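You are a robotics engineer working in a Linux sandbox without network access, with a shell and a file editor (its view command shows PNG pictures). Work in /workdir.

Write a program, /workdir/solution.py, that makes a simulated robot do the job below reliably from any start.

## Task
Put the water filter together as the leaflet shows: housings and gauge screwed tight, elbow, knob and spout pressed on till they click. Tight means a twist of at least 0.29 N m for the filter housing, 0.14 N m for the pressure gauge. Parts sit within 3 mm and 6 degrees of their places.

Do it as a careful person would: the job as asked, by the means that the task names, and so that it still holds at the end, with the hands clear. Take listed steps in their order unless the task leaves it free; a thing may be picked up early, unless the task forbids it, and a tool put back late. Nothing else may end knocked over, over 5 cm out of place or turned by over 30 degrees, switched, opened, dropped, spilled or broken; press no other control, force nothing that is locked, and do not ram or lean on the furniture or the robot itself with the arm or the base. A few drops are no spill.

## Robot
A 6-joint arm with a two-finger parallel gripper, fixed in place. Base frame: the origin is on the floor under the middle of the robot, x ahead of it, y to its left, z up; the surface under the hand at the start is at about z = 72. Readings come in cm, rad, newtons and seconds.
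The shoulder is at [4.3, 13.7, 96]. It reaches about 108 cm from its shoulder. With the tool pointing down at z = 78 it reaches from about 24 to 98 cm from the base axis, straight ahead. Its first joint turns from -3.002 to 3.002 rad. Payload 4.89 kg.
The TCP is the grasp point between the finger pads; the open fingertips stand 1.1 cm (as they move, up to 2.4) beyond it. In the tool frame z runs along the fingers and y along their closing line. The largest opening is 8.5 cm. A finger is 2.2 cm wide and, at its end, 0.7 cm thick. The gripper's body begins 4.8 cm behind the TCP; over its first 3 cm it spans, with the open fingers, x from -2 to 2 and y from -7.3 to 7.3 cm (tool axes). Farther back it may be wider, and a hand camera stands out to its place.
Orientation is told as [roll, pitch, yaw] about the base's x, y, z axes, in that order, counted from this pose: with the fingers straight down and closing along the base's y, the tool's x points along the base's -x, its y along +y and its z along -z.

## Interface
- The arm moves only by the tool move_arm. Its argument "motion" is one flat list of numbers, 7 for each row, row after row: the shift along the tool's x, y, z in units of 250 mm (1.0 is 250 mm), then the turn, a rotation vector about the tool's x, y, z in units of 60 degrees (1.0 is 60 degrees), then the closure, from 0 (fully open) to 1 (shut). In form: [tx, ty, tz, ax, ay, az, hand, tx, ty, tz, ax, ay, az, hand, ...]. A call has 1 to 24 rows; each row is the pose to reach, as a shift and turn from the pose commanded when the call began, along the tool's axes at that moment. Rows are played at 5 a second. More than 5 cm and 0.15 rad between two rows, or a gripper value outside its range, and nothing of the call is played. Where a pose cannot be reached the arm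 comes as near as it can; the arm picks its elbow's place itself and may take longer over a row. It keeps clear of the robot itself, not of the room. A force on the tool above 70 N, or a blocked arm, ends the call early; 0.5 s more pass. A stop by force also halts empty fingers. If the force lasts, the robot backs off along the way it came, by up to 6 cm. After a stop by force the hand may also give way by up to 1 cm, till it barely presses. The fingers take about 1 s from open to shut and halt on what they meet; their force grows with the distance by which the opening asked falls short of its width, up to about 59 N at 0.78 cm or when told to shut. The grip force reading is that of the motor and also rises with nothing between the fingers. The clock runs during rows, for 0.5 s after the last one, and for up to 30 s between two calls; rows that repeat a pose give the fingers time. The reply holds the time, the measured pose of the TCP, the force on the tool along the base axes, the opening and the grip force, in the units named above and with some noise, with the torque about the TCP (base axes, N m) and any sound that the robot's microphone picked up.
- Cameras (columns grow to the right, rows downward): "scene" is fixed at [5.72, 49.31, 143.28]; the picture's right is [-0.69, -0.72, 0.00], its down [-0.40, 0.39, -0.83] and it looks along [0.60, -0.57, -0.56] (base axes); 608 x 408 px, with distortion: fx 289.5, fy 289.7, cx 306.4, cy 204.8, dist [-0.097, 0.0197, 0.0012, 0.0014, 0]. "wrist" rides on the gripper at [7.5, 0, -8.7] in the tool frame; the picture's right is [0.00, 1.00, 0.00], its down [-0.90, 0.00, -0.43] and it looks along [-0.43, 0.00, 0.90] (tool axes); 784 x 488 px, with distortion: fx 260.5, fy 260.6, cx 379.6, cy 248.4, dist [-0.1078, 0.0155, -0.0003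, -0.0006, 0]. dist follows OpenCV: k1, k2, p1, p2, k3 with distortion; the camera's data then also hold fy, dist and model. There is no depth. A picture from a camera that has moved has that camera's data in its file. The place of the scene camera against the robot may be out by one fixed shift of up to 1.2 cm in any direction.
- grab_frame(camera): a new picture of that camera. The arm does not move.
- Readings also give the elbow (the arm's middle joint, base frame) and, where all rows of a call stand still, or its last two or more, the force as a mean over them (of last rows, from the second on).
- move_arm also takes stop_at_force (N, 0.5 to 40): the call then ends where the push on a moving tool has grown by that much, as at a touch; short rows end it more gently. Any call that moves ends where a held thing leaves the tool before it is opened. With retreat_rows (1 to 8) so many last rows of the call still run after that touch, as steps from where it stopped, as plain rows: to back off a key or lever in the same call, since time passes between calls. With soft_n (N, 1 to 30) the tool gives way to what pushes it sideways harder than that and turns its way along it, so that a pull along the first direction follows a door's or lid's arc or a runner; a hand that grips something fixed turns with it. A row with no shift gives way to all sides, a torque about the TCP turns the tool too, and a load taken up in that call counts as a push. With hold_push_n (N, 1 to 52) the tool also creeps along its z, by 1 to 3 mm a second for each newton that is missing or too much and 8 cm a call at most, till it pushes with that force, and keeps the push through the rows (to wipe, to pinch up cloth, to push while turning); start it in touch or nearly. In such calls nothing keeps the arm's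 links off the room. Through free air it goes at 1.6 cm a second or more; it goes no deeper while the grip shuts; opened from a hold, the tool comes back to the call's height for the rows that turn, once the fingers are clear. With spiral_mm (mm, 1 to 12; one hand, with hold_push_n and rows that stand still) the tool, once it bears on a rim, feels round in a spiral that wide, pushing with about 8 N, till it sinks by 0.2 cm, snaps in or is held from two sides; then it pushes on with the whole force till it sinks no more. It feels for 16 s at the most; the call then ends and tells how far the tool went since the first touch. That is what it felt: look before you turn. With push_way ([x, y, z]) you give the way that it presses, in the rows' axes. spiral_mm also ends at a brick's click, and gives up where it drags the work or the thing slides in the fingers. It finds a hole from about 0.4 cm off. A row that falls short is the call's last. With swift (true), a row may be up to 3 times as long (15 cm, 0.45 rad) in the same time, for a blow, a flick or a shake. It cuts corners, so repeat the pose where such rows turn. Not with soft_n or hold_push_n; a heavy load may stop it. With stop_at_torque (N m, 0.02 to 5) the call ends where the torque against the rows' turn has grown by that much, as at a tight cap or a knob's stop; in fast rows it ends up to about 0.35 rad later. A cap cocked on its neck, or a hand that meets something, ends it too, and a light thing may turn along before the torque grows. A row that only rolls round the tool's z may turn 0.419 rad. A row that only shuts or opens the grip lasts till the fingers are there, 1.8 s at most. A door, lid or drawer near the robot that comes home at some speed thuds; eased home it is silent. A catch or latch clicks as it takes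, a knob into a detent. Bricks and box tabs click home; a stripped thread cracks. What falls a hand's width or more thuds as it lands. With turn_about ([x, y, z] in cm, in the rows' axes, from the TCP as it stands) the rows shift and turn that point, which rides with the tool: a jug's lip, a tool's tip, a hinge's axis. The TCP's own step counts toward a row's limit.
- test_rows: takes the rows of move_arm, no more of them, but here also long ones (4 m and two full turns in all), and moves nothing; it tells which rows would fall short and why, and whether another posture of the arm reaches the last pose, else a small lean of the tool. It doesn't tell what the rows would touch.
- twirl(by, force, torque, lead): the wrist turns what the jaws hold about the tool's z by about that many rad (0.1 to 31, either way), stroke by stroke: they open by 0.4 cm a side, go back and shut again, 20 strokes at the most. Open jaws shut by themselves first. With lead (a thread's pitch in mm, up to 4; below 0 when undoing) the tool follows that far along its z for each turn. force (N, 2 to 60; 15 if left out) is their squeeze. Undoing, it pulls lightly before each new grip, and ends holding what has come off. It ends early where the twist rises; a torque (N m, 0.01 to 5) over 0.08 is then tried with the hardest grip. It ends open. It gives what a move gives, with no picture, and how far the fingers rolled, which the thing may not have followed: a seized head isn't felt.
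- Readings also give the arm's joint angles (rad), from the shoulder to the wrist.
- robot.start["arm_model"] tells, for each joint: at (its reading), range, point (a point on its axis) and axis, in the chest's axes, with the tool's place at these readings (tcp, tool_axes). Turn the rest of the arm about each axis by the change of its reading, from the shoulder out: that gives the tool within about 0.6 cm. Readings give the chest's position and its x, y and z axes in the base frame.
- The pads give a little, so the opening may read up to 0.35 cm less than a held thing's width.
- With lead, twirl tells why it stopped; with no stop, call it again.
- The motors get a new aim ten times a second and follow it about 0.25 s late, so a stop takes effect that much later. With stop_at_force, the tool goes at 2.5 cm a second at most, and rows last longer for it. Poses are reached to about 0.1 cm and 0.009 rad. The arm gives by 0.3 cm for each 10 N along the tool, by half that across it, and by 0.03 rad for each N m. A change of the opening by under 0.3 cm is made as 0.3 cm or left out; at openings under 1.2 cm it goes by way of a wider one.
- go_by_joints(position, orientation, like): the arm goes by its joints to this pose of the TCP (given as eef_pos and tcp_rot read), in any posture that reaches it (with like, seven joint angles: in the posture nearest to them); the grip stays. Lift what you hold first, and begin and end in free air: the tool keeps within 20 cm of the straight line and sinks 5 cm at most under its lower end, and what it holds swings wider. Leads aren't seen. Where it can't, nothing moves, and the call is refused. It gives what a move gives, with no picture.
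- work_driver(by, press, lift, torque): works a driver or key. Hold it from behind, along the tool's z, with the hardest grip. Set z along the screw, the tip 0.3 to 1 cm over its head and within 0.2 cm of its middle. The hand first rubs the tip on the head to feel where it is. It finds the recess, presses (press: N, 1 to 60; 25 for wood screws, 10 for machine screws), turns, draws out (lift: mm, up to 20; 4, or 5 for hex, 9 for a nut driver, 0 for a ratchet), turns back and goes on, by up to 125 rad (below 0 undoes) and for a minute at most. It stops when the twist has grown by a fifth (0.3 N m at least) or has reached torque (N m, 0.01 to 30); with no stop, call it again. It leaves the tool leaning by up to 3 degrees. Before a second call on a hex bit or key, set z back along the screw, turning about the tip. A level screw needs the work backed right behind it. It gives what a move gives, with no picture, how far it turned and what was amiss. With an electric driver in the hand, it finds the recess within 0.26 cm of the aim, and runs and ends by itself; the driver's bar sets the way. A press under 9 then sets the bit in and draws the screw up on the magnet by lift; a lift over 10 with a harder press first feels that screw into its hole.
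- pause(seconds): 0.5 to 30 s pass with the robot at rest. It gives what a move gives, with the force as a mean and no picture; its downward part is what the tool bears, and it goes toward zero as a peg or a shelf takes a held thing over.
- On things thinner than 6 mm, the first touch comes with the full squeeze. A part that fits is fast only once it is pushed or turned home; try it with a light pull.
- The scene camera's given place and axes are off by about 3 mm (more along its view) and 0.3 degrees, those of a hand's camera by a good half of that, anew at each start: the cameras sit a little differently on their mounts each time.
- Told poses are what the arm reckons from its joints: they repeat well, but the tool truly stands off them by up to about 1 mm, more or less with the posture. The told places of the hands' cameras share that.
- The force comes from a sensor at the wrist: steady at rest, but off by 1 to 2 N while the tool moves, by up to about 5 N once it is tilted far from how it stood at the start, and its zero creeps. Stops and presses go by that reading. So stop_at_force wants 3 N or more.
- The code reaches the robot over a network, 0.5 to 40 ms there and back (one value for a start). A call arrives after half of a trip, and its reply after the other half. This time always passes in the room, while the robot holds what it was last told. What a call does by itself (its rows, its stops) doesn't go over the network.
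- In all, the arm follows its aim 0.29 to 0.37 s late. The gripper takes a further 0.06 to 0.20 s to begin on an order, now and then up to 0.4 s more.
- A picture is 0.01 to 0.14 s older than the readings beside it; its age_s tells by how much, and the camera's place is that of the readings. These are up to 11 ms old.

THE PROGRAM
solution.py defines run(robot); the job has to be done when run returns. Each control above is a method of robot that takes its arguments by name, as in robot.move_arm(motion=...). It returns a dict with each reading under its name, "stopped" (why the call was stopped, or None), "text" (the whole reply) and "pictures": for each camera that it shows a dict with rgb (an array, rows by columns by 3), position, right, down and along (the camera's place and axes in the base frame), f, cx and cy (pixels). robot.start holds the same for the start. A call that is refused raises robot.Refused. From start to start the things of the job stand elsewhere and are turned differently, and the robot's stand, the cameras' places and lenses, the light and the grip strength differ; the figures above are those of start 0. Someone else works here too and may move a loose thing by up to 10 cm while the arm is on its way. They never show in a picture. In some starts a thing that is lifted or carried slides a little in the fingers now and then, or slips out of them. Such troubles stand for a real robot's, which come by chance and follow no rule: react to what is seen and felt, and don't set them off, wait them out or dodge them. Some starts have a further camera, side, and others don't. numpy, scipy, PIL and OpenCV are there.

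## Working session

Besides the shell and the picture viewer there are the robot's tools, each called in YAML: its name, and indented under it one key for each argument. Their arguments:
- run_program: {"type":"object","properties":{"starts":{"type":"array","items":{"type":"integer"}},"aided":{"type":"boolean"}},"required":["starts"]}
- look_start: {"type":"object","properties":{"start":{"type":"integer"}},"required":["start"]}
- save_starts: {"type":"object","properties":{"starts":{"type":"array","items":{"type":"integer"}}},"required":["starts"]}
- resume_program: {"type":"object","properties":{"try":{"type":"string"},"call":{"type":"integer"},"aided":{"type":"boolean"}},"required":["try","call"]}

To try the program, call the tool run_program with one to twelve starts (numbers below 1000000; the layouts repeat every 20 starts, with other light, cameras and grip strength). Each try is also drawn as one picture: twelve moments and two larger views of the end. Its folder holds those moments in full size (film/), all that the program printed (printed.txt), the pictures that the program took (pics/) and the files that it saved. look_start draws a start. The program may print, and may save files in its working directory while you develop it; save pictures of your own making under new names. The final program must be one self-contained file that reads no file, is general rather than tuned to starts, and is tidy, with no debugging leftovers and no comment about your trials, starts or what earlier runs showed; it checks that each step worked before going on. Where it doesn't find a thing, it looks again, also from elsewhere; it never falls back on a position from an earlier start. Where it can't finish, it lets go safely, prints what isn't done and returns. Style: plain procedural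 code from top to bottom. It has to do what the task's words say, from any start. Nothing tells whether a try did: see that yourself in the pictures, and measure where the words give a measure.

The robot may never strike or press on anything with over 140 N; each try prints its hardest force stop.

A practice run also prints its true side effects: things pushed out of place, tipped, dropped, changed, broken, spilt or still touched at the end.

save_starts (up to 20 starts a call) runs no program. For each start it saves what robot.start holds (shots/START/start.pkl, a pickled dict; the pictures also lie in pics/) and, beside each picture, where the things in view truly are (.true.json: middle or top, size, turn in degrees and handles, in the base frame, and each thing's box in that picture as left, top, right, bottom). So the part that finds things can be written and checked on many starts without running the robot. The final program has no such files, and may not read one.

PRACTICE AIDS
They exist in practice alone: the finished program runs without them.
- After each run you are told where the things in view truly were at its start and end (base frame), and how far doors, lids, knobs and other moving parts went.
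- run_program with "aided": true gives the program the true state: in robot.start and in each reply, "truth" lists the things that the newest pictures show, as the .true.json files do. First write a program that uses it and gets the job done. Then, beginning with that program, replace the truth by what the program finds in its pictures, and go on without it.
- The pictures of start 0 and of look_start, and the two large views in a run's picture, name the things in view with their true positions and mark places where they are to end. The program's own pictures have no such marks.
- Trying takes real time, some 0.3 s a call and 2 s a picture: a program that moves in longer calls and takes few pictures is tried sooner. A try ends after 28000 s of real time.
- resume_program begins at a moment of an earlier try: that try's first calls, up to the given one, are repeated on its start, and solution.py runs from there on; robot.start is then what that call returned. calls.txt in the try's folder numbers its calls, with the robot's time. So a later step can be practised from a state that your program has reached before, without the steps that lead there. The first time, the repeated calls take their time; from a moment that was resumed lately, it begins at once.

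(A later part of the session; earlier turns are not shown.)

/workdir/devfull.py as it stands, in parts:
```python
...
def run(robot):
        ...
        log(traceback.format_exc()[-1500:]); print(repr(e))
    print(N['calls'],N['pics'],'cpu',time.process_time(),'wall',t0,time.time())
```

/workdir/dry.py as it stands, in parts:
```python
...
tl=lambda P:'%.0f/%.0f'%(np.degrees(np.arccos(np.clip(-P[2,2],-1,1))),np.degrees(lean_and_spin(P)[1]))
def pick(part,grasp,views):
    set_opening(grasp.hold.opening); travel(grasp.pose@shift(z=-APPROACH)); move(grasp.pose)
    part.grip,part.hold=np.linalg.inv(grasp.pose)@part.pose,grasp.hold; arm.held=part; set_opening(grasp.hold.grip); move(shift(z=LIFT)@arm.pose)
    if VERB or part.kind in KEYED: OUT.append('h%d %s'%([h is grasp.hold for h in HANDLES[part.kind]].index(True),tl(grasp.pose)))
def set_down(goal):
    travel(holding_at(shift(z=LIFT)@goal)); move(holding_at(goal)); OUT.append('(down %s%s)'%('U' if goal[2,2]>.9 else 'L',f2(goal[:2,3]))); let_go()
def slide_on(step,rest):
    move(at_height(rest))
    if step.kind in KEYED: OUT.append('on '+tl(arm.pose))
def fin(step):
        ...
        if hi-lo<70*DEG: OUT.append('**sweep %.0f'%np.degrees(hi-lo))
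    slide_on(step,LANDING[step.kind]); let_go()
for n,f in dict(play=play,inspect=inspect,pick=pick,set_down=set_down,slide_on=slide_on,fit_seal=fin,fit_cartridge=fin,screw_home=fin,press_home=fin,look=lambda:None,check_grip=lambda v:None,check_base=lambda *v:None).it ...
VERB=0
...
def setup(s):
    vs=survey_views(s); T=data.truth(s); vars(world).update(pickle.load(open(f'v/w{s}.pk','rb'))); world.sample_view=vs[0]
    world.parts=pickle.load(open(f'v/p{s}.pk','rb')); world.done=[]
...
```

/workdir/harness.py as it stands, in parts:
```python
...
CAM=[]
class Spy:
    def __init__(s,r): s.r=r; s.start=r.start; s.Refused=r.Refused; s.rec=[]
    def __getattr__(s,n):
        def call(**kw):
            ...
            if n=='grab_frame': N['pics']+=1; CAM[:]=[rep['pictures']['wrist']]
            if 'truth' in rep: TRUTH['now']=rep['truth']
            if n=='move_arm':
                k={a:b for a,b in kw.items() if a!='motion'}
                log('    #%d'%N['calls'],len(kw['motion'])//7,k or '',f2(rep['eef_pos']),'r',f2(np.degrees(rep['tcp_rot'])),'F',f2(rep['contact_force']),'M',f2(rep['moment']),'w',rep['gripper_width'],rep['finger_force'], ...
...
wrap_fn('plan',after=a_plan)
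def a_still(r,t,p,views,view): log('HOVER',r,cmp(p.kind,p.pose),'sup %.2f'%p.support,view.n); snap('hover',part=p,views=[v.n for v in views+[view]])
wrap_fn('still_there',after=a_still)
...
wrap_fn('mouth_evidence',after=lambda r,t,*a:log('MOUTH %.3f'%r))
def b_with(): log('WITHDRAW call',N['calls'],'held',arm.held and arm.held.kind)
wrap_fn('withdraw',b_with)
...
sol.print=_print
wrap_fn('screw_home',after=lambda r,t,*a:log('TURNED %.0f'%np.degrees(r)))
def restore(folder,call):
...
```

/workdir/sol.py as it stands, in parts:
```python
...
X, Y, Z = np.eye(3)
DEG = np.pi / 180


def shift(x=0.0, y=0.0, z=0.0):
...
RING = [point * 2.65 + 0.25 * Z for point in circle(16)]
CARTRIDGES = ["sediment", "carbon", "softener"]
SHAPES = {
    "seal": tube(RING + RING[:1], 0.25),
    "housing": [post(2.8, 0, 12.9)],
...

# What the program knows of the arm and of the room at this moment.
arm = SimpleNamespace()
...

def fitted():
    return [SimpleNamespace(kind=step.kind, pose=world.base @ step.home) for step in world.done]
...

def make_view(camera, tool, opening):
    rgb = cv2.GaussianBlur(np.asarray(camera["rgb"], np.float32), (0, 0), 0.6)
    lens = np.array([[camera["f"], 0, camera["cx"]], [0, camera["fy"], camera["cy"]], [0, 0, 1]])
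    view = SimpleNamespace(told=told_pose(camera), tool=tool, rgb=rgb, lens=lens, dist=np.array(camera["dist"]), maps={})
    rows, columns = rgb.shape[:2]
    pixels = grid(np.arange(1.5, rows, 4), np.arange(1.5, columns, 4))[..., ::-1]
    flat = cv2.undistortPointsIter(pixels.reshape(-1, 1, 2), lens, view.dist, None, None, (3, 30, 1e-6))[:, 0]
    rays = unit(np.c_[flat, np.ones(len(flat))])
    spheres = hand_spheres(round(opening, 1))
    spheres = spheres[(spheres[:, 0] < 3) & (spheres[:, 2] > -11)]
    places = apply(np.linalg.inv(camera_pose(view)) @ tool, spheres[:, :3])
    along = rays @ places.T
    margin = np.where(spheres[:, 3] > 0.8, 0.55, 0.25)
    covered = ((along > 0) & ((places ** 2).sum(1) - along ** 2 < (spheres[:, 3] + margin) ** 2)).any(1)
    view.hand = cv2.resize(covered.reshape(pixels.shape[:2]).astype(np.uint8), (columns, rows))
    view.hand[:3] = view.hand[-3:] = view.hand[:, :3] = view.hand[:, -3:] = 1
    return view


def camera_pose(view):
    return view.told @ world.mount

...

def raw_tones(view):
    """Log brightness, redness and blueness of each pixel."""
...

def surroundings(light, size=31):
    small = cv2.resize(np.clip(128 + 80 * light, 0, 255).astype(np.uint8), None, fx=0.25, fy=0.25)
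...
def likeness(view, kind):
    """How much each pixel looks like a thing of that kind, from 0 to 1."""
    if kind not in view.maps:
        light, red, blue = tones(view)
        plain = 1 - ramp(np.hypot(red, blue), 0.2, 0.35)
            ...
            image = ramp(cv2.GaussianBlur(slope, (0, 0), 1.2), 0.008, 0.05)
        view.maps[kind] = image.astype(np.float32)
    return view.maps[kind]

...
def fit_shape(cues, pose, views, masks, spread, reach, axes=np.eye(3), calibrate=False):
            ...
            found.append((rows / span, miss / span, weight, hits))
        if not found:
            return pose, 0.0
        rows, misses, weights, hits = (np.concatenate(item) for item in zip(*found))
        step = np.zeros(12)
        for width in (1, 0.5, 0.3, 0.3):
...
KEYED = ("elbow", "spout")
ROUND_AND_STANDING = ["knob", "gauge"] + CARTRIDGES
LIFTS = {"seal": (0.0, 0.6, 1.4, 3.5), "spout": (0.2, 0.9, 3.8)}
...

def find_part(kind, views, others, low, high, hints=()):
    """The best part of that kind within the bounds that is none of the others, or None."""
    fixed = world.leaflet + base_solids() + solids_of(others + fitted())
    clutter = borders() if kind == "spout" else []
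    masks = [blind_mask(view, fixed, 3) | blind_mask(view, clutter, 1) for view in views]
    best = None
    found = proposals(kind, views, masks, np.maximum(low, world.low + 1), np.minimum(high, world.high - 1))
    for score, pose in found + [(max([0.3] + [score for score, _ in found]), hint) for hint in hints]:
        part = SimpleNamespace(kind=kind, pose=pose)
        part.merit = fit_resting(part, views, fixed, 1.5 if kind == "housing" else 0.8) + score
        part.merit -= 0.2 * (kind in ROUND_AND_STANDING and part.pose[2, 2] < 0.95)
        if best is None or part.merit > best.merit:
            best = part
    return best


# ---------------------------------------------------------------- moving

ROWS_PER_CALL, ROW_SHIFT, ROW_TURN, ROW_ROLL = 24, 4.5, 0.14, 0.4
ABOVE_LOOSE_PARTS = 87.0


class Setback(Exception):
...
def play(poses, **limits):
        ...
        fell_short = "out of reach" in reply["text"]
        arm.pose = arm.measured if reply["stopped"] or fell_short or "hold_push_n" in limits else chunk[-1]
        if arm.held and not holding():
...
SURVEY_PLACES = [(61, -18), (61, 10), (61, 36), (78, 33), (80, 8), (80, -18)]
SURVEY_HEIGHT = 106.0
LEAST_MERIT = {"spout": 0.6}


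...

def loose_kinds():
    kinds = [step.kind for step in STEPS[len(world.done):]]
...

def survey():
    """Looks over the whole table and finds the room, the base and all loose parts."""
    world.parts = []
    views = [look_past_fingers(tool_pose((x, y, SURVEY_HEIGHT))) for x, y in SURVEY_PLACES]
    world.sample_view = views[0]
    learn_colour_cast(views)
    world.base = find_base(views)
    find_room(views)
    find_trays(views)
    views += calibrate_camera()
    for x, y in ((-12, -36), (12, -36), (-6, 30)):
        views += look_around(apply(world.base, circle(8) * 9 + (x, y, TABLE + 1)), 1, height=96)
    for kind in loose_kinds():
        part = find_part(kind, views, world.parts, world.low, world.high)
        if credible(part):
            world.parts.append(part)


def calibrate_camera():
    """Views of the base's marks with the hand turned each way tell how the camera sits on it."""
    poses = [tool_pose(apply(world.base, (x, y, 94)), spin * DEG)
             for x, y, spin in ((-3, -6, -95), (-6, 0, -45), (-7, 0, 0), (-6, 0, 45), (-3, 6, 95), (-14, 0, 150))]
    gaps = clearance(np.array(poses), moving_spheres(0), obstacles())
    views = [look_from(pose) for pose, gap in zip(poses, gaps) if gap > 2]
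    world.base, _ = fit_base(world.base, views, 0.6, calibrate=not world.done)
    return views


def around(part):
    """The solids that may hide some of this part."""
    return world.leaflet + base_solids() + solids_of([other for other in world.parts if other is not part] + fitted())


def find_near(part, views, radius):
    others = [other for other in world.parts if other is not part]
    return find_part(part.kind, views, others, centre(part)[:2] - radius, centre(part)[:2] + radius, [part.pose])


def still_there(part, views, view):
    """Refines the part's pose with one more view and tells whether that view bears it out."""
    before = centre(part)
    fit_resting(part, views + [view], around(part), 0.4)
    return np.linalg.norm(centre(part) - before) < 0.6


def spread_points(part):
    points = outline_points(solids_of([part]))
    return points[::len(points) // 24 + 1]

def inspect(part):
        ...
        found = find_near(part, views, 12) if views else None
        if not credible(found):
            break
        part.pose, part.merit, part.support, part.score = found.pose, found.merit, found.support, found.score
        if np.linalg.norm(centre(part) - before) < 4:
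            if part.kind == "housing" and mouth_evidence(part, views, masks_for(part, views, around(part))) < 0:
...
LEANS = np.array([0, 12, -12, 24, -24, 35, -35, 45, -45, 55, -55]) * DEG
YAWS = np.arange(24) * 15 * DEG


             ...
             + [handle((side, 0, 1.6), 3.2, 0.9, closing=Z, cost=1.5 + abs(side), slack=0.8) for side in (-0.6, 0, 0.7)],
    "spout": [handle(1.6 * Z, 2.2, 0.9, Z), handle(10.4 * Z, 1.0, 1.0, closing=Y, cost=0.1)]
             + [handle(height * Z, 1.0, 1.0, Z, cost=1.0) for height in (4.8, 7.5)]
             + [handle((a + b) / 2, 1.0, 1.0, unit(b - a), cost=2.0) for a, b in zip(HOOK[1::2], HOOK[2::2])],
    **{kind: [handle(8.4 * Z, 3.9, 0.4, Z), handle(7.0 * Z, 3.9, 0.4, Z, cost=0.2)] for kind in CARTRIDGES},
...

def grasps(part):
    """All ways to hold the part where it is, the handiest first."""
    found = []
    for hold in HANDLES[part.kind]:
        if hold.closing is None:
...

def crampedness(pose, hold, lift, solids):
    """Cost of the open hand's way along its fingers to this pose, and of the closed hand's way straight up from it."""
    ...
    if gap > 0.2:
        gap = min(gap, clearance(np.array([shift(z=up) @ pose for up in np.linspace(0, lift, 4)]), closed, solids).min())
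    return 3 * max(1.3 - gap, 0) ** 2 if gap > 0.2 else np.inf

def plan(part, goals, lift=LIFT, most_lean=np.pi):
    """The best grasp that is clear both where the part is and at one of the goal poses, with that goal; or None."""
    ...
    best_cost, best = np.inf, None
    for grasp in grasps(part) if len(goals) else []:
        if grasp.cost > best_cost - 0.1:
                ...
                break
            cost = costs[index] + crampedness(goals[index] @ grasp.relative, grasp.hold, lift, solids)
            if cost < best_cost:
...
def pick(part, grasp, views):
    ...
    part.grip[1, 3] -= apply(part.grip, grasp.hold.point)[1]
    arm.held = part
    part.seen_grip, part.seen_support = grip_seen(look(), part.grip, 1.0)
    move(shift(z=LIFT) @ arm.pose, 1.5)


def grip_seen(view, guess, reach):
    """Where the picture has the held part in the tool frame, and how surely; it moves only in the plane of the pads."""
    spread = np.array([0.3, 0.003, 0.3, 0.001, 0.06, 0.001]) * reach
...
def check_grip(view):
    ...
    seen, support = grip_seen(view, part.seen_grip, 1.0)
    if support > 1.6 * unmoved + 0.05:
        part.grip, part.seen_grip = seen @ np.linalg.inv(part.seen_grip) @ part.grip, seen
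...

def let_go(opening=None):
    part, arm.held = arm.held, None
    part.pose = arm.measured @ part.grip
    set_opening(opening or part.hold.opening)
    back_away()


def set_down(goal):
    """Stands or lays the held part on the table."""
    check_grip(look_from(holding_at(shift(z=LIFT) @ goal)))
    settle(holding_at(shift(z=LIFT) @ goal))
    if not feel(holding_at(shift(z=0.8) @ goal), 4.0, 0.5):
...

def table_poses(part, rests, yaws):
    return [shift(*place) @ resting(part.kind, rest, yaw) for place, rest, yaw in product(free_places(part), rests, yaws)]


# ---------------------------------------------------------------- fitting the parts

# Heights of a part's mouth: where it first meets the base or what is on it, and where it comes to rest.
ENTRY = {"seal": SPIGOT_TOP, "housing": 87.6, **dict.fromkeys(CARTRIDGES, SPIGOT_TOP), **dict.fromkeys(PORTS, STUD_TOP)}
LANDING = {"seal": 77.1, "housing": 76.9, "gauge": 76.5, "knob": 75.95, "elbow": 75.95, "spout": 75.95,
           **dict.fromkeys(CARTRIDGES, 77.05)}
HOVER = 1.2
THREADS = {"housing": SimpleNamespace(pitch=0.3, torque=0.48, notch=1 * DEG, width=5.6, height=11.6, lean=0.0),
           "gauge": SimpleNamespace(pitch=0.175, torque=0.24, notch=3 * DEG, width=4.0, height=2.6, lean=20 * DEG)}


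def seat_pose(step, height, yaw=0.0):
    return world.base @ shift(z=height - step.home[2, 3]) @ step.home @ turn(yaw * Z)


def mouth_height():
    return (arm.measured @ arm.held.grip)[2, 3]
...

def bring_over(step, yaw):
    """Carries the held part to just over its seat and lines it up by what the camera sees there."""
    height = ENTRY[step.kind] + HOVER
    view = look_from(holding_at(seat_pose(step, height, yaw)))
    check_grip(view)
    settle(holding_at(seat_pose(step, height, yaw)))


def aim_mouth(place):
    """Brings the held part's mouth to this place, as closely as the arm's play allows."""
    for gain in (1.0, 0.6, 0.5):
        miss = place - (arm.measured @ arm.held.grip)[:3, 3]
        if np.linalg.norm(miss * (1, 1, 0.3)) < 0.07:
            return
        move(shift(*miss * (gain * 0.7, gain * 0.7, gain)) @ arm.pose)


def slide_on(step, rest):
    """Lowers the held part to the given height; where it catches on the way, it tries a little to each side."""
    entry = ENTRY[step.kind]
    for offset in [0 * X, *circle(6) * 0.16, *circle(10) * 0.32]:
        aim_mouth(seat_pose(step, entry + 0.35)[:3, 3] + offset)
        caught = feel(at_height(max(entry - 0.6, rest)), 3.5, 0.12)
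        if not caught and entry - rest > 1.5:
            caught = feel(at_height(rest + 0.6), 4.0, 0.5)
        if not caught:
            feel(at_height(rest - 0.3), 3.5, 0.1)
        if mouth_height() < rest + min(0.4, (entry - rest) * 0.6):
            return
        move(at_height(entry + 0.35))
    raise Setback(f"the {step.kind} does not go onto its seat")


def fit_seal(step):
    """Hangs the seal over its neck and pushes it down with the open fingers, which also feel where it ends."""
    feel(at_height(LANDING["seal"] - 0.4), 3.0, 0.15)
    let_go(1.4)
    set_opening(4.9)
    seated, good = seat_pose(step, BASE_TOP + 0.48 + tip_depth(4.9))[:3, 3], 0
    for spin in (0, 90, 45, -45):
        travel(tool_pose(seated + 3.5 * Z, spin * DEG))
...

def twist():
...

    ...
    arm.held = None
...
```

```bash
cd /workdir && grep 'filter base' all_truth.txt | awk '{printf "%s %s %s; ", $3,$4,$9}'; echo; python - <<'EOF'
from ed import *
# ---- finding: second pass over the base, parts on their seat
between('d','def find_part(',None,'''def find_part(kind, views, others, low, high, hints=()):
    """The best part of that kind within the bounds that is none of the others, or None.

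    The base, with its marks and shiny studs, is searched only if the part is nowhere else.
    """
    fixed = world.leaflet + base_solids()[1:] + solids_of(others + fitted())
    clutter = borders() if kind == "spout" else []
    for blind in (base_solids()[:1], placed(world.base, BASE_MARKS)):
        masks = [blind_mask(view, fixed + blind, 3) | blind_mask(view, clutter, 1) for view in views]
        found = proposals(kind, views, masks, np.maximum(low, world.low + 1), np.minimum(high, world.high - 1))
        parts = []
        for score, pose in found + [(max([0.3] + [score for score, _ in found]), hint) for hint in hints]:
            part = SimpleNamespace(kind=kind, pose=pose)
            part.merit = score + fit_resting(part, views, fixed + base_solids()[:1], 1.5 if kind == "housing" else 0.8)
            part.merit -= 0.2 * (kind in ROUND_AND_STANDING and part.pose[2, 2] < 0.95)
            parts += [part] if part.merit > LEAST_MERIT.get(kind, 1.0) else []
        if parts:
            return max(parts, key=lambda part: part.merit)
    return None


''')
sub('d','''ROUND_AND_STANDING = ''','''LEAST_MERIT = {"spout": 0.6}
ROUND_AND_STANDING = ''')
sub('f','''LEAST_MERIT = {"spout": 0.6}
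''','')
between('f','def loose_kinds():','def calibrate_camera','''def survey():
    """Looks over the whole table and finds the room, the base and all loose parts."""
    views = [look_past_fingers(tool_pose((x, y, SURVEY_HEIGHT))) for x, y in SURVEY_PLACES]
    world.sample_view = views[0]
    learn_colour_cast(views)
    world.base = find_base(views)
    find_room(views)
    find_trays(views)
    views += calibrate_camera()
    world.base_as_seen, _ = base_from_above()
    for x, y in ((-12, -36), (12, -36), (-6, 30)):
        views += look_around(apply(world.base, circle(8) * 9 + (x, y, TABLE + 1)), 1, height=96)
    steps = STEPS[len(world.done):]
    world.parts = find_on_seat(steps[0], views) if world.seat_tried else []
    for kind in sorted([step.kind for step in steps[len(world.parts):]], key=FINDING_ORDER.index):
        part = find_part(kind, views, world.parts, world.low, world.high)
        world.parts += [part] if part else []


def on_seat(part, step):
    offset = apply(np.linalg.inv(world.base @ step.home), part.pose[:3, 3])
    return part.kind == step.kind and np.hypot(*offset[:2]) < 0.8 and -0.4 < offset[2] < 1.8 and part.pose[2, 2] > 0.9


def find_on_seat(step, views):
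    """A list of the step's part if it sits on its seat, else an empty one."""
    lean = PARKED_LEAN if step.kind == "spout" else np.eye(4)
    parts = [SimpleNamespace(kind=step.kind, pose=seat_pose(step, height, yaw) @ lean)
             for height in {step.home[2, 3], LANDING[step.kind]} for yaw in (YAWS if step.kind in KEYED else [0.0])]
    for part in parts:
        part.merit = fit_resting(part, views, world.leaflet + base_solids()[:1] + solids_of(fitted()), 0.6)
    parts = [part for part in parts if part.merit > SURE_ON_SEAT and on_seat(part, step)]
    return sorted(parts, key=lambda part: part.merit)[-1:]


def base_from_above():
    """The base's pose as it shows from one and the same place over it, and how surely."""
    place = apply(world.base, (-2, 0, 103))
    view = look_from(tool_pose((min(place[0], 86), *place[1:])))
    hidden = placed(view.tool @ arm.held.grip, SHAPES[arm.held.kind]) if arm.held else []
    return fit_base(world.base, [view], 0.6, hidden + solids_of([part for part in fitted() if part.kind == "housing"]))


def follow_base():
    """The base is loose and creeps while it is worked on."""
    seen, support = base_from_above()
    if support < 0.3 or np.linalg.norm((seen - world.base_as_seen)[:3, 3]) > 0.7:
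        raise Setback("the base is not where it was")
    world.base, world.base_as_seen = seen @ np.linalg.inv(world.base_as_seen) @ world.base, seen


''')
sub('f','SURVEY_HEIGHT = 106.0\n','SURVEY_HEIGHT = 106.0\nSURE_ON_SEAT = 0.6\n')
between('f','def still_there(','def spread_points','''def still_there(part, views, view):
    """Refines the part's pose with one more view and tells whether that view bears it out."""
    before, others = centre(part), around(part)
    fit_resting(part, views + [view], others, 0.4)
    hidden = visible_share(view, spread_points(part), others) < 0.3
    shows = agreement(PATCHES[part.kind], part.pose, [view], masks_for(part, [view], others)) > 0.35 * part.score
    return np.linalg.norm(centre(part) - before) < 0.6 and (shows or hidden)


''')
sub('f','''        if not credible(found):
            break
        part.pose, part.merit, part.support, part.score = found.pose, found.merit, found.support, found.score
''','''        if not found:
            break
        vars(part).update(vars(found))
''')
# ---- constants moved up to the things
between('h','# Heights of a part','THREADS = ','HOVER = 1.2\n')
sub('h','''def seat_pose(step, height, yaw=0.0):
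    return world.base @ shift(z=height - step.home[2, 3]) @ step.home @ turn(yaw * Z)


''','')
sub('a','''# What the program knows''','''# Heights of a part's mouth: where it first meets the base or what is on it, and where it comes to rest by itself.
ENTRY = {"housing": 87.6, **dict.fromkeys(["seal"] + CARTRIDGES, SPIGOT_TOP), **dict.fromkeys(PORTS, STUD_TOP)}
LANDING = {"seal": 77.1, "housing": 76.9, "gauge": 76.5, **dict.fromkeys(PRESSED, 75.9),
           **dict.fromkeys(CARTRIDGES, 77.05)}
PARKED_LEAN = turn(4 * DEG * Y)

# What the program knows''')
sub('a','''CARTRIDGES = ["sediment", "carbon", "softener"]
''','''CARTRIDGES = ["sediment", "carbon", "softener"]
PRESSED = ["knob", "elbow", "spout"]
''')
sub('a','''def fitted():''','''def seat_pose(step, height, yaw=0.0):
    return world.base @ shift(z=height - step.home[2, 3]) @ step.home @ turn(yaw * Z)


def fitted():''')
sub('g','YAWS = np.arange(24) * 15 * DEG\n','')
sub('a','DEG = np.pi / 180\n','DEG = np.pi / 180\nYAWS = np.arange(24) * 15 * DEG\n')
# ---- grasping
sub('g','''def plan(part, goals, lift=LIFT, most_lean=np.pi):''','''def plan(part, goals, lift=LIFT, most_lean=np.pi, handles=slice(None)):''')
sub('g','''def grasps(part):
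    """All ways to hold the part where it is, the handiest first."""
    found = []
    for hold in HANDLES[part.kind]:''','''def grasps(part, holds):
    """All ways to hold the part where it is, the handiest first."""
    found = []
    for hold in holds:''')
sub('g','for grasp in grasps(part) if','for grasp in grasps(part, HANDLES[part.kind][handles]) if')
sub('g','''    "spout": [handle(1.6 * Z, 2.2, 0.9, Z), handle(10.4 * Z, 1.0, 1.0, closing=Y, cost=0.1)]
             + [handle(height * Z, 1.0, 1.0, Z, cost=1.0) for height in (4.8, 7.5)]''','''    "spout": [handle(10.4 * Z, 1.0, 1.0, closing=Y, slack=2.4), handle(1.6 * Z, 2.2, 0.9, Z)]
             + [handle(height * Z, 1.0, 1.0, Z, cost=height / 4) for height in (4.8, 7.5)]''')
sub('g','''unit(b - a), cost=2.0)''','''unit(b - a), cost=2.5)''')
sub('g','''    part.seen_grip, part.seen_support = grip_seen(look(), part.grip, 1.0)
    move(shift(z=LIFT) @ arm.pose, 1.5)
''','''    part.seen_grip, part.seen_support = grip_seen(look(), part.grip, 1.0)


def lift():
    move(shift(z=LIFT) @ arm.pose, 1.5)
''')
sub('g','''    if support > 1.6 * unmoved + 0.05:''','''    if False:''')
sub('g','''    """Stands or lays the held part on the table."""
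''','''    """Stands or lays the held part on the table."""
    lift()
''')
sub('g','def crampedness(pose, hold, lift, solids):','def crampedness(pose, hold, rise, solids):')
sub('g','np.linspace(0, lift, 4)','np.linspace(0, rise, 4)')
sub('g','def plan(part, goals, lift=LIFT,','def plan(part, goals, rise=LIFT,')
sub('g','grasp.hold, lift, solids)','grasp.hold, rise, solids)')
sub('g','''def table_poses(part, rests, yaws):
    return [shift(*place) @ resting(part.kind, rest, yaw) for place, rest, yaw in product(free_places(part), rests, yaws)]
''','''def table_poses(part, rests, yaws):
    return [shift(*place) @ resting(part.kind, rest, yaw) for place, rest, yaw in product(free_places(part), rests, yaws)]


def moved_poses(part):
    """Poses on free places in which the part rests just as it did."""
    return table_poses(part, [shift(*-part.pose[:3, 3]) @ part.pose], YAWS[::2])


def put_away():
    """Sets the held part down on a free place, or else where it was taken from."""
    part, goals = arm.held, moved_poses(arm.held)
    costs = [awkwardness(holding_at(goal)[None])[0] + crampedness(holding_at(goal), part.hold, LIFT, obstacles())
             for goal in goals]
    set_down((goals + [part.pose])[np.argmin(costs + [99])])
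''')
# ---- fitting
between('h','def bring_over(','def twist():','''def bring_over(step, yaw):
    """Carries the held part to just over its seat."""
    lift()
    follow_base()
    hover = seat_pose(step, ENTRY[step.kind] + HOVER, yaw)
    check_grip(look_from(holding_at(hover)))
    settle(holding_at(hover))
    world.seat_tried = True


def aim_mouth(place):
    """Brings the held part's mouth to this place, as closely as the arm's play allows."""
    for gain in (1.0, 0.6, 0.5):
        miss = place - (arm.measured @ arm.held.grip)[:3, 3]
        if np.linalg.norm(miss * (1, 1, 0.3)) < 0.07:
            return
        move(shift(*miss * (gain * 0.7, gain * 0.7, gain)) @ arm.pose)


def slide_on(step):
    """Lowers the held part onto its seat; where it catches on the rim, the tool feels round for the hole."""
    entry, rest = ENTRY[step.kind], LANDING[step.kind]
    low_enough = min((entry + rest) / 2, rest + 1.5)
    aim_mouth(seat_pose(step, entry + 0.35)[:3, 3])
    for width in (6, 11, 0):
        for height, pace in ((max(entry - 0.6, rest), 0.12), (rest + 0.6, 0.5), (rest - 0.8, 0.12)):
            if mouth_height() > height + 0.1 and feel(at_height(height), 4.0, pace):
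                break
        else:
            raise Setback(f"the {step.kind} has missed its seat")
        if mouth_height() < low_enough:
            return
        if width:
            play([arm.pose] * 2, hold_push_n=6, spiral_mm=width, push_way=(-arm.pose[2, :3]).tolist())
            if mouth_height() < low_enough or arm.heard:
                return
    raise Setback(f"the {step.kind} does not go onto its seat")


def push_seal_down(step):
    """Pushes a seal that hangs on its neck down with the open fingers, which also feel where it ends."""
    set_opening(4.9)
    seated, good = seat_pose(step, BASE_TOP + 0.48 + tip_depth(4.9))[:3, 3], 0
    for spin in np.array([0, 90, 45, -45, 20, -70, -20, 70, 0, 90]) * DEG:
        travel(tool_pose(seated + 3.5 * Z, spin))
        feel(tool_pose(seated - 0.45 * Z, spin), 7.0, 0.25)
        good = good + 1 if abs(arm.measured[2, 3] - seated[2]) < 0.25 else 0
        back_away(3.5)
        if good == 2:
            return
    raise Setback("the seal is not on its seat")


def press_home(step):
    """Presses the held part down till it clicks; if nothing is heard, a light pull tells whether it is fast."""
    zero = upward_force()
    for _ in range(30):
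        if arm.heard or upward_force() - zero > 48:
            break
        move(shift(z=-0.12) @ arm.pose)
    ease_off(zero, 4)
    if not arm.heard:
        ease_off(zero, 0)
        if not feel(shift(z=0.4) @ arm.pose, 6.0, 0.08) or upward_force() > zero:
            raise Setback(f"the {step.kind} does not click")


''')
between('h','def screw_home(step):',None,'''def screw_home(step):
    """Runs the part down its thread in long strokes, then tightens it notch by notch while reading the twist."""
    thread = THREADS[step.kind]
    full = (LANDING[step.kind] - step.home[2, 3]) / thread.pitch * 2 * np.pi
    low, high = free_sweep(step)
    spin, limit, snug_until, zero, tight = high, world.turned + 1.5 * full, 0.0, None, False
    if np.linalg.norm((on_thread(step, high, 0) - arm.pose)[:3, 3]) > 3:
        set_opening(thread.width + 1.3)
        travel(on_thread(step, high, world.turned) @ shift(z=-APPROACH))
    settle(on_thread(step, high, world.turned))
    while not tight and world.turned < limit:
        turned = world.turned
        if spin < low + thread.notch:
            set_opening(thread.width + 0.7)
            stroke(step, (spin, turned), (high, turned))
            spin, zero = high, None
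        if turned < snug_until:
            zero = loosen_grip(thread) if zero is None else zero
            set_opening(thread.width - 0.9)
            angle = thread.notch
            stroke(step, (spin, turned), (spin - angle, turned + angle))
            resisting, tight = twist() - zero > 0.08, twist() - zero > thread.torque
        else:
            set_opening(thread.width - 0.45)
            free = full - 40 * DEG - turned
            angle, near_end, zero = min(spin - low, max(free, 30 * DEG)), free < 20 * DEG, None
            resisting = not stroke(step, (spin, turned), (spin - angle, turned + angle), near_end,
                                   stop_at_torque=0.12 if near_end else 0.3)
            if resisting:
                angle = (spin - lean_and_spin(arm.pose)[1] + 0.3) % (2 * np.pi) - 0.3
        spin, world.turned = spin - angle, turned + angle
        snug_until = world.turned + 12 * DEG if resisting else snug_until
    set_opening(thread.width + 0.7)
    back_away()
    if not tight or world.turned < full - np.pi / 2:
        raise Setback(f"the {step.kind} did not run down its thread")


''')
between('i','MOST_SETBACKS','def make_room','''MOST_SETBACKS = 6
REST_PLACE = (58, 10, 108)


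def seat_plan(part, step):
    """A grasp with which the part can go straight onto its seat, or None.

    The spout is held from above and across its hook, so that the pads turn it to a known direction.
    """
    height = ENTRY["seal"] + HOVER if step.kind == "seal" else LANDING[step.kind]
    goals = [seat_pose(step, height, yaw) for yaw in ([0.0] if step.kind in KEYED else YAWS)]
    most_lean = np.pi if step.kind in ("knob", "elbow") else 14 * DEG
    return plan(part, goals, ENTRY[step.kind] + HOVER - height, most_lean, slice(1 if step.kind == "spout" else None))


def moving_plan(part):
    """A grasp with which the part can go to a free place just as it rests now, or None."""
    return plan(part, moved_poses(part))


def staging_plan(part, step):
    """A grasp and a goal that make the part easier to take: upright if that can be done at once, else lying."""
    if part.kind == "spout":
        goals = [seat_pose(step, LANDING["spout"], yaw) for yaw in np.arange(-90, 91, 15) * DEG]
        upright = plan(part, goals, handles=slice(1, 3))
    else:
        upright = plan(part, table_poses(part, [UPRIGHT], heading(world.base @ step.home) + np.arange(-135, 136, 15) * DEG))
    return upright or plan(part, table_poses(part, [LYING, LYING.T], (0, np.pi))) or moving_plan(part)


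def yaw_on_seat(step, goal):
    return heading(np.linalg.inv(world.base @ step.home) @ goal)


def restage(part, step, views):
    """Moves the part to where it is easier to take; the spout can only stand on its stud. Tells whether it could."""
    found = staging_plan(part, step)
    if found:
        grasp, goal = found
        pick(part, grasp, views)
        if part.kind == "spout" and goal[2, 2] > 0.9:
            bring_over(step, yaw_on_seat(step, goal))
            slide_on(step)
            let_go()
            part.pose = seat_pose(step, LANDING["spout"], yaw_on_seat(step, goal)) @ PARKED_LEAN
        else:
            set_down(goal)
    return bool(found)


''')
sub('i','''    if len(parts) > 1:
        parts.sort(key=lambda part: 0 if seat_plan(part, step) else 1 if staging_plan(part, step) else 2)
''','''    if len(parts) > 1:
        parts.sort(key=lambda part: 0 if seat_plan(part, step) else 1 if staging_plan(part, step) else 2)
''')
between('i','def do_step(','def begin(','''def put_on(step, attempt):
    """Brings a part for the step onto its seat and keeps hold of it."""
    yaw = fetch(step, attempt)
    arm.heard, world.turned = "", 0.0
    if step.kind == "spout" and on_seat(arm.held, step):
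        move(holding_at(seat_pose(step, LANDING["spout"] + 0.2)))
    elif step.kind == "seal":
        bring_over(step, yaw)
        feel(at_height(LANDING["seal"] - 0.4), 3.0, 0.15)
    else:
        bring_over(step, yaw)
        slide_on(step)


def do_step(step, attempt):
    """Carries out one step of the leaflet; a part that already sits on the seat only has to be made fast."""
    seated = [part for part in world.parts if on_seat(part, step)]
    if step.kind in PRESSED or not seated:
        put_on(step, attempt)
        seated = [arm.held]
    if step.kind in PRESSED:
        press_home(step)
    if step.kind in THREADS and arm.held:
        play([about(seat_pose(step, 0)[:3, 3], -6 * DEG * Z) @ arm.pose])
        let_go(THREADS[step.kind].width + 0.7, 0)
    elif arm.held:
        let_go(1.4 if step.kind == "seal" else None)
    world.parts = [part for part in world.parts if part is not seated[0]]
    if step.kind == "seal":
        push_seal_down(step)
    elif step.kind in THREADS:
        screw_home(step)
    world.done.append(step)
    world.seat_tried = False


''')
sub('g','''def let_go(opening=None):
    part, arm.held = arm.held, None
    part.pose = arm.measured @ part.grip
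    set_opening(opening or part.hold.opening)
    back_away()
''','''def let_go(opening=None, retreat=APPROACH):
    part, arm.held = arm.held, None
    part.pose = arm.measured @ part.grip
    set_opening(opening or part.hold.opening)
    if retreat:
        back_away(retreat)
''')
sub('i','''done=[], mount=np.eye(4),
''','''done=[], mount=np.eye(4), seat_tried=False, turned=0.0,
''')
between('i','def withdraw():','def run(','''def withdraw():
    """Rises clear of everything and empties the hand; the spout, which stands only on its stud, is left there."""
    if arm.held and on_seat(arm.held, STEPS[-1]):
        let_go()
    elif holding() and not arm.held:
        set_opening(min(arm.reply["gripper_width"] + 0.8, FULL_OPENING))
    ways = leg(arm.pose, shift(z=max(100 - arm.pose[2, 3], 0)) @ arm.pose, 2.0)
    play(ways[np.cumprod(posture(ways).reachable) > 0])
    if arm.held:
        put_away()


''')
sub('e','''        arm.pose = arm.measured if reply["stopped"] or fell_short or "hold_push_n" in limits else chunk[-1]''','''        arm.pose = arm.measured if reply["stopped"] or fell_short or "spiral_mm" in limits else chunk[-1]''')
EOF
./build.sh; python -c "import sol"; grep -n "def fit_resting" -A8 sol.py
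```

```text
[81.6, 14.9, -91.0; [86.3, 11.8, -88.0; [71.8, 9.4, -90.0; [72.2, -1.6, -90.0; [86.0, -6.5, -95.0; [77.2, 8.4, -90.0; [67.2, -6.6, -90.0; [87.2, -1.6, -90.0; [81.4, 14.2, -89.0; [71.0, 8.0, -86.0; [76.8, -0.7, -91.0; [77.2, 8.4, -90.0; [75.7, -7.1, -95.0; [77.2, 3.4, -90.0; [82.2, 3.4, -90.0; [76.5, 3.2, -90.0; [87.2, 3.4, -90.0; [77.2, 8.4, -90.0; [72.2, -6.6, -90.0; [75.6, 9.0, -85.0; 
742:def fit_resting(part, views, others, reach):
743-    """Fits a part that rests somewhere and rates how well it explains the pictures."""
744-    masks = masks_for(part, views, others)
745-    level = abs(part.pose[2, 2]) > 0.99 and part.kind != "spout"
746-    height, tilt = (0.3, 0.05) if part.kind == "seal" or not level else (0.04, 0.003)
747-    part.pose, part.support = fit_shape(CUES[part.kind], part.pose, views, masks, [2, 2, height, tilt, tilt, 0.3], reach)
748-    part.score = agreement(PATCHES[part.kind], part.pose, views, masks)
749-    return part.support + part.score
750-
```

```bash
cd /workdir && python - <<'EOF'
from ed import *
sub('h',' or upward_force() > zero:',':')
sub('i','''    arm.heard, world.turned = "", 0.0
''','''    world.turned = 0.0
''')
sub('g','''    arm.held = part
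''','''    arm.held, arm.heard = part, ""
''')
sub('f','''hidden + solids_of([part for part in fitted() if part.kind == "housing"]))''','hidden)')
sub('dry.py','''def pick(part,grasp,views):''','''import cam
def pick(part,grasp,views):''')
sub('dry.py',"set_opening(grasp.hold.grip); move(shift(z=LIFT)@arm.pose)","set_opening(grasp.hold.grip)")
sub('dry.py',"    travel(holding_at(shift(z=LIFT)@goal));","    sol.lift(); travel(holding_at(shift(z=LIFT)@goal));")
sub('dry.py','''def slide_on(step,rest):
    move(at_height(rest))''','''def slide_on(step):
    move(at_height(LANDING[step.kind]))''')
sub('dry.py','''    slide_on(step,LANDING[step.kind]); let_go()
''','''    if step.kind in THREADS: back_away()
''')
sub('dry.py',"fit_seal=fin,fit_cartridge=fin,screw_home=fin,press_home=fin,look=lambda:None,check_grip=lambda v:None,check_base=lambda *v:None","push_seal_down=fin,screw_home=fin,press_home=lambda st:OUT.append('press '+tl(arm.pose)),look=lambda:None,check_grip=lambda v:None,follow_base=lambda:travel(tool_pose((min(world.base[0,3]-2,86),world.base[1,3],103)))")
sub('dry.py',"vs=survey_views(s); T=","T=")
sub('dry.py',"world.sample_view=vs[0]","world.mount=np.eye(4); world.sample_view=make_view(cam.load('runs/028_start0/pics/001_wrist.png' if 0 else sorted(__import__('glob').glob('runs/028_start0/pics/*wrist.png'))[1]),pickle.load(open('runs/028_start0/views.pk','rb'))[0]['tool'],0.)")
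EOF
./build.sh; time sh rd.sh
```

```text
0 36s 513sim |hous (down U[56 18]) |hous (down L[56 13]) (down U[56 18]) |gaug (down U[56 18]) |knob press 12/-1 |elbo h0 1/70 (down L[60 8]) h0 35/90 (down U[60 6]) h0 12/-31 on 12/-1 press 12/-1 |spou h2 45/-16 on 46/-74 h0 0/14 press 4/-1
1 33s 532sim |carb (down U[58 7]) |hous (down U[68 9]) |hous (down L[54 9]) (down U[68 9]) |knob press 12/-12 |elbo h0 55/-104 (down U[54 3]) h0 12/137 on 12/2 press 12/2 |spou h2 35/-13 on 55/118 h0 0/32 press 4/2
2 31s 475sim |hous (down U[58 17]) |hous (down U[58 17]) |knob press 12/-0 |elbo h6 12/-88 (down L[54 12]) h0 35/-90 (down U[48 1]) h0 12/-30 on 12/-0 press 12/-0 |spou h2 35/-47 on 55/-0 h0 0/-90 press 4/-0
3 32s 463sim |hous (down U[58 -8]) |knob press 12/-15 |elbo h0 12/-29 (down L[54 -6]) h0 35/-90 (down U[54 -5]) h0 12/-45 on 12/0 press 12/0 |spou h1 35/-25 on 56/-74 h0 0/15 press 4/0
4 31s 495sim |sedi (down U[56 3]) |hous (down U[68 1]) |knob press 24/-24 |elbo h6 24/-11 (down L[54 3]) h0 45/90 on 45/-5 press 45/-5 |spou h1 15/-7 (down L[52 3]) h2 35/-90 on 55/-5 h0 0/-95 press 4/-5
5 37s 499sim |hous (down U[58 14]) |hous (down U[58 14]) |knob press 12/-15 |elbo h5 27/48 (down L[58 15]) h1 24/-76 (down U[58 14]) h0 12/-105 on 12/0 press 12/0 |spou h1 15/-7 (down L[54 -5]) h2 35/90 on 55/0 h0 0/-90 press 4/0
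6 33s 447sim |hous (down U[78 24]) |knob press 12/-30 |elbo h0 1/-20 (down L[52 -12]) h0 45/-90 (down U[52 -13]) h0 12/120 on 12/0 press 12/0 |spou h1 45/-22 on 43/180 h0 0/90 press 4/0
7 31s 481sim |hous (down U[52 16]) |hous (down U[52 16]) |knob press 24/-15 |elbo h0 35/-32 (down U[56 -1]) h0 12/-15 on 12/0 press 12/0 |spou h2 24/-48 (down L[54 6]) h2 35/-90 on 55/0 h0 0/-90 press 4/0
8 34s 511sim |hous (down U[64 13]) |knob press 12/3 |elbo (drag True) (drag True) h5 51/21 (down L[53 6]) h1 24/-111 (down U[64 13]) h0 12/-89 on 12/1 press 12/1 |spou h2 35/-96 on 50/119 h0 0/31 press 4/1
9 38s 477sim |hous (down U[58 6]) |knob press 24/-7 |elbo h6 1/-77 (down L[52 12]) h0 35/-90 (down U[56 -1]) h0 12/-41 on 12/4 press 12/4 |spou h1 24/-19 (down L[54 6]) h2 35/-90 on 55/4 h0 0/-86 press 4/4
10 39s 399sim |knob press 12/-16 |elbo h4 35/-26 (down U[58 -2]) h0 12/134 on 12/-1 press 12/-1 |spou h2 45/-47 on 47/118 h0 0/29 press 4/-1
11 35s 510sim |soft (down U[56 -2]) |hous (down U[60 12]) |hous (down U[58 12]) |knob press 12/-15 |elbo h6 24/-88 (down L[58 12]) h0 35/-90 (down U[52 1]) h0 12/-30 on 12/0 press 12/0 |spou h2 0/-64 (down L[54 8]) h2 35/-90 on 55/-15 h0 0/75 press 4/0
  fixed 12 carbon [ 98. -28.  74.] [ 79.9 -44.9  77.8]
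12 40s 480sim |knob press 12/-25 |elbo (drag True) h0 0/-111 (down L[54 -4]) h0 45/-90 (down U[54 -5]) h0 12/130 on 12/-5 press 12/-5 |spou h6 12/-57 (down L[60 -6]) h2 35/90 on 55/-5 h0 0/-95 press 4/-5
13 28s 445sim |hous (down U[62 -1]) |hous (down U[62 -1]) |knob press 12/-15 |elbo h0 35/-47 (down U[52 0]) h0 12/-30 on 12/0 press 12/0 |spou h2 45/93 on 43/-15 h0 0/75 press 4/0
14 36s 454sim |hous (down U[66 7]) |knob press 12/-15 |elbo h2 35/-8 (down U[54 0]) h0 12/-30 on 12/-0 press 12/-0 |spou h1 0/-53 (down L[52 7]) h2 35/-90 on 55/-0 h0 0/-90 press 4/-0
  fixed 15 housing [96. 39. 75.] [95.3 36.4 74.8]
15 34s 462sim |hous (down L[54 7]) (down U[62 1]) |knob press 12/-15 |elbo h0 35/-97 (down U[54 -2]) h0 12/-30 on 12/-0 press 12/-0 |spou h2 35/-36 on 56/-90 h0 0/-0 press 4/-0
16 36s 485sim |hous (down U[62 11]) |hous (down U[70 7]) |knob press 35/-15 |elbo h0 45/-16 (down U[54 1]) h0 12/135 on 12/0 press 12/0 |spou h6 12/-67 (down L[64 15]) h2 35/-90 on 55/0 h0 0/-90 press 4/0
17 37s 480sim |hous (down U[62 13]) |knob press 24/-15 |elbo h0 24/-59 (down L[52 3]) h0 35/90 (down U[52 1]) h0 12/-30 on 12/0 press 12/0 |spou h1 0/-93 (down L[54 8]) h2 35/-90 on 55/-15 h0 0/75 press 4/0
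18 37s 493sim |hous (down U[58 5]) |knob press 35/-15 |elbo (drag True) h5 1/-100 (down L[58 3]) h0 35/-90 (down U[48 -6]) h0 12/-45 on 12/-0 press 12/-0 |spou h1 15/2 (down L[52 -3]) h2 35/-90 on 55/-0 h0 0/-90 press 4/-0
19 38s 468sim |soft (down U[62 8]) |hous (down U[48 4]) |knob press 35/-6 |elbo h0 1/-13 (down L[52 0]) h0 35/-90 (down U[52 1]) h0 12/-25 on 12/5 press 12/5 |spou h1 35/-12 on 54/5 h0 0/-85 press 4/5
real	5m59.833s
user	11m31.608s
sys	0m0.693s
```

```bash
cd /workdir && python - <<'EOF'
from ed import *
between('c','def make_view(','def camera_pose','''def make_view(camera, tool, opening):
    """A picture with its camera, and with a mask of the pixels that show the hand."""
    lens = np.array([[camera["f"], 0, camera["cx"]], [0, camera["fy"], camera["cy"]], [0, 0, 1]])
    view = SimpleNamespace(told=told_pose(camera), tool=tool, rgb=np.array(camera["rgb"]), lens=lens,
                           dist=np.array(camera["dist"]), tones=None, looks={})
    rows, columns = view.rgb.shape[:2]
    pixels = grid(np.arange(1.5, rows, 4), np.arange(1.5, columns, 4))[..., ::-1]
    flat = cv2.undistortPointsIter(pixels.reshape(-1, 1, 2), lens, view.dist, None, None, (3, 30, 1e-6))[:, 0]
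    rays = unit(np.c_[flat, np.ones(len(flat))])
    spheres = hand_spheres(round(opening, 1))
    spheres = spheres[(spheres[:, 0] < 3) & (spheres[:, 2] > -11)]
    places = apply(np.linalg.inv(camera_pose(view)) @ tool, spheres[:, :3])
    along = rays @ places.T
    margin = np.where(spheres[:, 3] > 0.8, 0.55, 0.25)
    covered = ((along > 0) & ((places ** 2).sum(1) - along ** 2 < (spheres[:, 3] + margin) ** 2)).any(1)
    view.hand = cv2.resize(covered.reshape(pixels.shape[:2]).astype(np.uint8), (columns, rows))
    view.hand[:3] = view.hand[-3:] = view.hand[:, :3] = view.hand[:, -3:] = 1
    return view


''')
between('c','def raw_tones(','def surroundings','''def channels(view):
    return np.moveaxis(cv2.GaussianBlur(view.rgb.astype(np.float32), (0, 0), 0.6) + 8, -1, 0)


def raw_tones(view):
    """Log brightness, redness and blueness of each pixel."""
    red, green, blue = np.log(channels(view))
    return (red + green + blue) / 3, red - green, blue - green


def learn_colour_cast(views):
    """The bare front of the table serves as the grey card."""
    points = grid(np.arange(37, 50), np.arange(-30, 30), [TABLE])
    world.cast = [np.median(np.concatenate([seen_values(view, raw_tones(view)[i], points) for view in views]))
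                  for i in (1, 2)]


def tones(view):
    """The raw tones against those of the table."""
    if view.tones is None:
        light, red, blue = raw_tones(view)
        level = np.percentile(seen_values(view, light, grid(np.arange(35, 100), np.arange(-45, 45), [TABLE])), 45)
        view.tones = [light - level] + [cv2.GaussianBlur(tone - cast, (0, 0), 0.8)
                                        for tone, cast in zip((red, blue), world.cast)]
        view.colours = channels(view) / np.exp(level + np.insert(world.cast, 1, 0)).astype(np.float32)[:, None, None]
    return view.tones


def colours(view):
    """Red, green and blue, scaled so that the table is about 1 in each."""
    tones(view)
    return view.colours


''')
sub('c','''    if kind not in view.maps:
''','''    if kind not in view.looks:
''')
sub('c','''        view.maps[kind] = image.astype(np.float32)
    return view.maps[kind]''','''        view.looks = {**dict(list(view.looks.items())[-3:]), kind: image.astype(np.float32)}
    return view.looks[kind]''')
sub('c','''    """How much each pixel looks like a thing of that kind, from 0 to 1."""''','''    """How much each pixel looks like a thing of that kind, from 0 to 1. The view keeps the last few of these."""''')
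sub('harness.py',"            if 'truth' in rep: TRUTH['now']=rep['truth']\n","            if 'truth' in rep: jumps(rep['truth'],n); TRUTH['now']=rep['truth']\n")
sub('harness.py',"class Spy:",'''LAST={}
def jumps(T,n):
    tcp=arm.pose[:3,3] if hasattr(arm,'pose') else np.zeros(3)
    for t in T:
        c=np.array(t['centre']); L=LAST.setdefault(t['name'],[])
        d=[np.linalg.norm(c-o) for o in L]
        if d and min(d)<0.6: L[int(np.argmin(d))]=c; continue
        L.append(c)
        held=getattr(arm,'held',None)
        if N['pics']>8 and not(held and NAME[held.kind] in t['name'] and np.linalg.norm(c-tcp)<12) and not any(NAME[p.kind] in t['name'] and np.linalg.norm(centre(p)-c)<1 for p in world.parts+fitted()): log('JUMP call',N['calls'],t['name'],t['centre'],'tilt',t['tilt'],'tcp',f2(tcp))
        if len(L)>40: del L[3]
class Spy:''')
sub('harness.py',"def b_with():",'''def a_above(r,t):
    b=true_of('filter base',world.base[:3,3]); p,sup=r
    log('BASE sup %.2f'%sup,'seen',f2(p[:2,3]),'%.2f'%np.degrees(heading(p)),'known',f2(world.base[:2,3]),'%.2f'%np.degrees(heading(world.base)),b and (b['centre'][:2],b['yaw']))
wrap_fn('base_from_above',after=a_above)
wrap_fn('find_on_seat',after=lambda r,t,st,v:log('ONSEAT %.0fs'%t,[cmp(p.kind,p.pose)+' merit %.2f'%p.merit for p in r]))
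wrap_fn('slide_on',after=lambda r,t,st:log('LANDED %.2f'%mouth_height()))
wrap_fn('press_home',after=lambda r,t,st:log('PRESSED',arm.heard))
def b_with():''')
sub('harness.py',"wrap_fn('screw_home',after=lambda r,t,*a:log('TURNED %.0f'%np.degrees(r)))","wrap_fn('screw_home',after=lambda r,t,*a:log('TURNED %.0f'%np.degrees(world.turned)))")
sub('harness.py',"log('HOVER',r,cmp(p.kind,p.pose),'sup %.2f'%p.support,view.n)","log('HOVER',r,cmp(p.kind,p.pose),'sup %.2f agr %.2f/%.2f'%(p.support,agreement(PATCHES[p.kind],p.pose,[view],masks_for(p,[view],around(p))),p.score),view.n)")
sub('harness.py',"            if n=='move_arm':\n","            if n=='move_arm' and ('spiral_mm' in kw or rep.get('heard')): log('NOTE',N['calls'],kw.get('spiral_mm'),rep.get('heard'),f2(rep['contact_force']),(rep['stopped'] or '')[:50])\n            if n=='move_arm':\n")
sub('devfull.py',"'wall',t0,time.time())","'wall %.0f %.0f'%(t0%1e5,time.time()-t0),'rss',__import__('resource').getrusage(0).ru_maxrss//1024)")
EOF
./build.sh; grep -n "\.maps" sol.py; cat > t16.py <<'EOF'
from off import *
import resource
R=Run('028_start3')
for k,s in enumerate(R.tagged('survey')[:3]):
    R.load(s); n0=max(n for n,v in R.V.items() if v['call']<=s['call']); n1=max([0]+[n for n,v in R.V.items() if k and v['call']<=R.tagged('survey')[k-1]['call']+ (0 if k!=1 else 90) ])
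    views=[R.view(n) for n in range(n0-14,n0+1)]
    world.parts=[]
    for st in STEPS:
        world.done=STEPS[:1] if k and st is not STEPS[0] else []
        t=time.time(); sol.SURE_ON_SEAT=-1; r=find_on_seat(st,views)
        print(k,st.kind,st.place,[('%.2f'%p.merit,f2(p.pose[:3,3])) for p in r],'%.1fs'%(time.time()-t))
    if k==1: break
R=Run('028_start0'); s=R.tagged('survey')[1]; R.load(s); n0=max(n for n,v in R.V.items() if v['call']<=s['call']); views=[R.view(n) for n in range(n0-14,n0+1)]
for i,st in enumerate(STEPS):
    if i<6: continue
    world.done=STEPS[:i]; r=find_on_seat(st,views); print('full',st.kind,[('%.2f'%p.merit,f2(p.pose[:3,3])) for p in r])
print(resource.getrusage(0).ru_maxrss//1024)
EOF
python t16.py
```

```text
0 seal (2.7, 8.8) [('0.20', '[75.27 7.45 77.10]')] 1.5s
0 seal (2.7, 0.0) [('0.21', '[75.05 -1.43 76.01]')] 1.1s
0 seal (2.7, -8.8) [('0.19', '[75.10 -10.27 76.01]')] 1.1s
0 sediment (2.7, 8.8) [('0.38', '[74.94 7.27 77.04]')] 0.3s
0 carbon (2.7, 0.0) [('0.10', '[74.59 -1.42 77.05]')] 0.2s
0 softener (2.7, -8.8) [('0.04', '[75.41 -10.96 77.05]')] 0.3s
0 housing (2.7, 8.8) [('0.01', '[75.32 7.06 76.00]')] 0.4s
0 housing (2.7, 0.0) [('0.02', '[75.24 -0.77 76.90]')] 0.3s
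0 housing (2.7, -8.8) [('0.01', '[75.61 -10.21 76.90]')] 0.3s
0 gauge (-4.5, 4.4) [('0.29', '[67.41 3.34 75.80]')] 0.6s
0 knob (-4.5, -4.4) [('0.14', '[67.36 -6.22 75.90]')] 0.3s
0 elbow (-4.5, 11.2) [('0.24', '[67.79 9.48 75.77]')] 8.0s
0 spout (-4.5, -11.2) [('0.10', '[67.60 -12.72 75.93]')] 19.3s
1 seal (2.7, 8.8) [('1.14', '[75.11 7.30 75.69]')] 1.2s
1 seal (2.7, 0.0) [('1.19', '[75.07 -1.51 75.67]')] 1.1s
1 seal (2.7, -8.8) [('0.20', '[75.16 -10.31 76.00]')] 1.0s
1 sediment (2.7, 8.8) [('0.38', '[74.83 7.28 77.04]')] 0.3s
1 carbon (2.7, 0.0) [('-0.00', '[74.61 -1.36 77.05]')] 0.2s
1 softener (2.7, -8.8) [('0.05', '[75.50 -10.88 77.05]')] 0.3s
1 housing (2.7, 8.8) [('0.03', '[75.48 7.14 76.00]')] 0.3s
1 housing (2.7, 0.0) [('0.03', '[75.28 -0.86 76.90]')] 0.3s
1 housing (2.7, -8.8) [('0.01', '[75.64 -10.12 76.90]')] 0.3s
1 gauge (-4.5, 4.4) [('0.32', '[67.36 3.31 75.80]')] 0.6s
1 knob (-4.5, -4.4) [('0.15', '[67.33 -6.15 75.90]')] 0.3s
1 elbow (-4.5, 11.2) [('0.24', '[67.80 9.52 75.77]')] 8.5s
1 spout (-4.5, -11.2) [('0.10', '[67.59 -12.76 75.88]')] 20.1s
full housing [('0.56', '[84.63 23.52 76.00]')]
full housing [('0.35', '[84.57 14.80 76.00]')]
full housing [('0.02', '[84.37 5.72 76.01]')]
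full gauge [('-0.03', '[76.75 19.91 75.80]')]
full knob [('0.10', '[76.77 10.16 75.80]')]
full elbow [('0.17', '[77.08 26.20 75.78]')]
full spout [('0.13', '[76.68 3.91 75.91]')]
419
```

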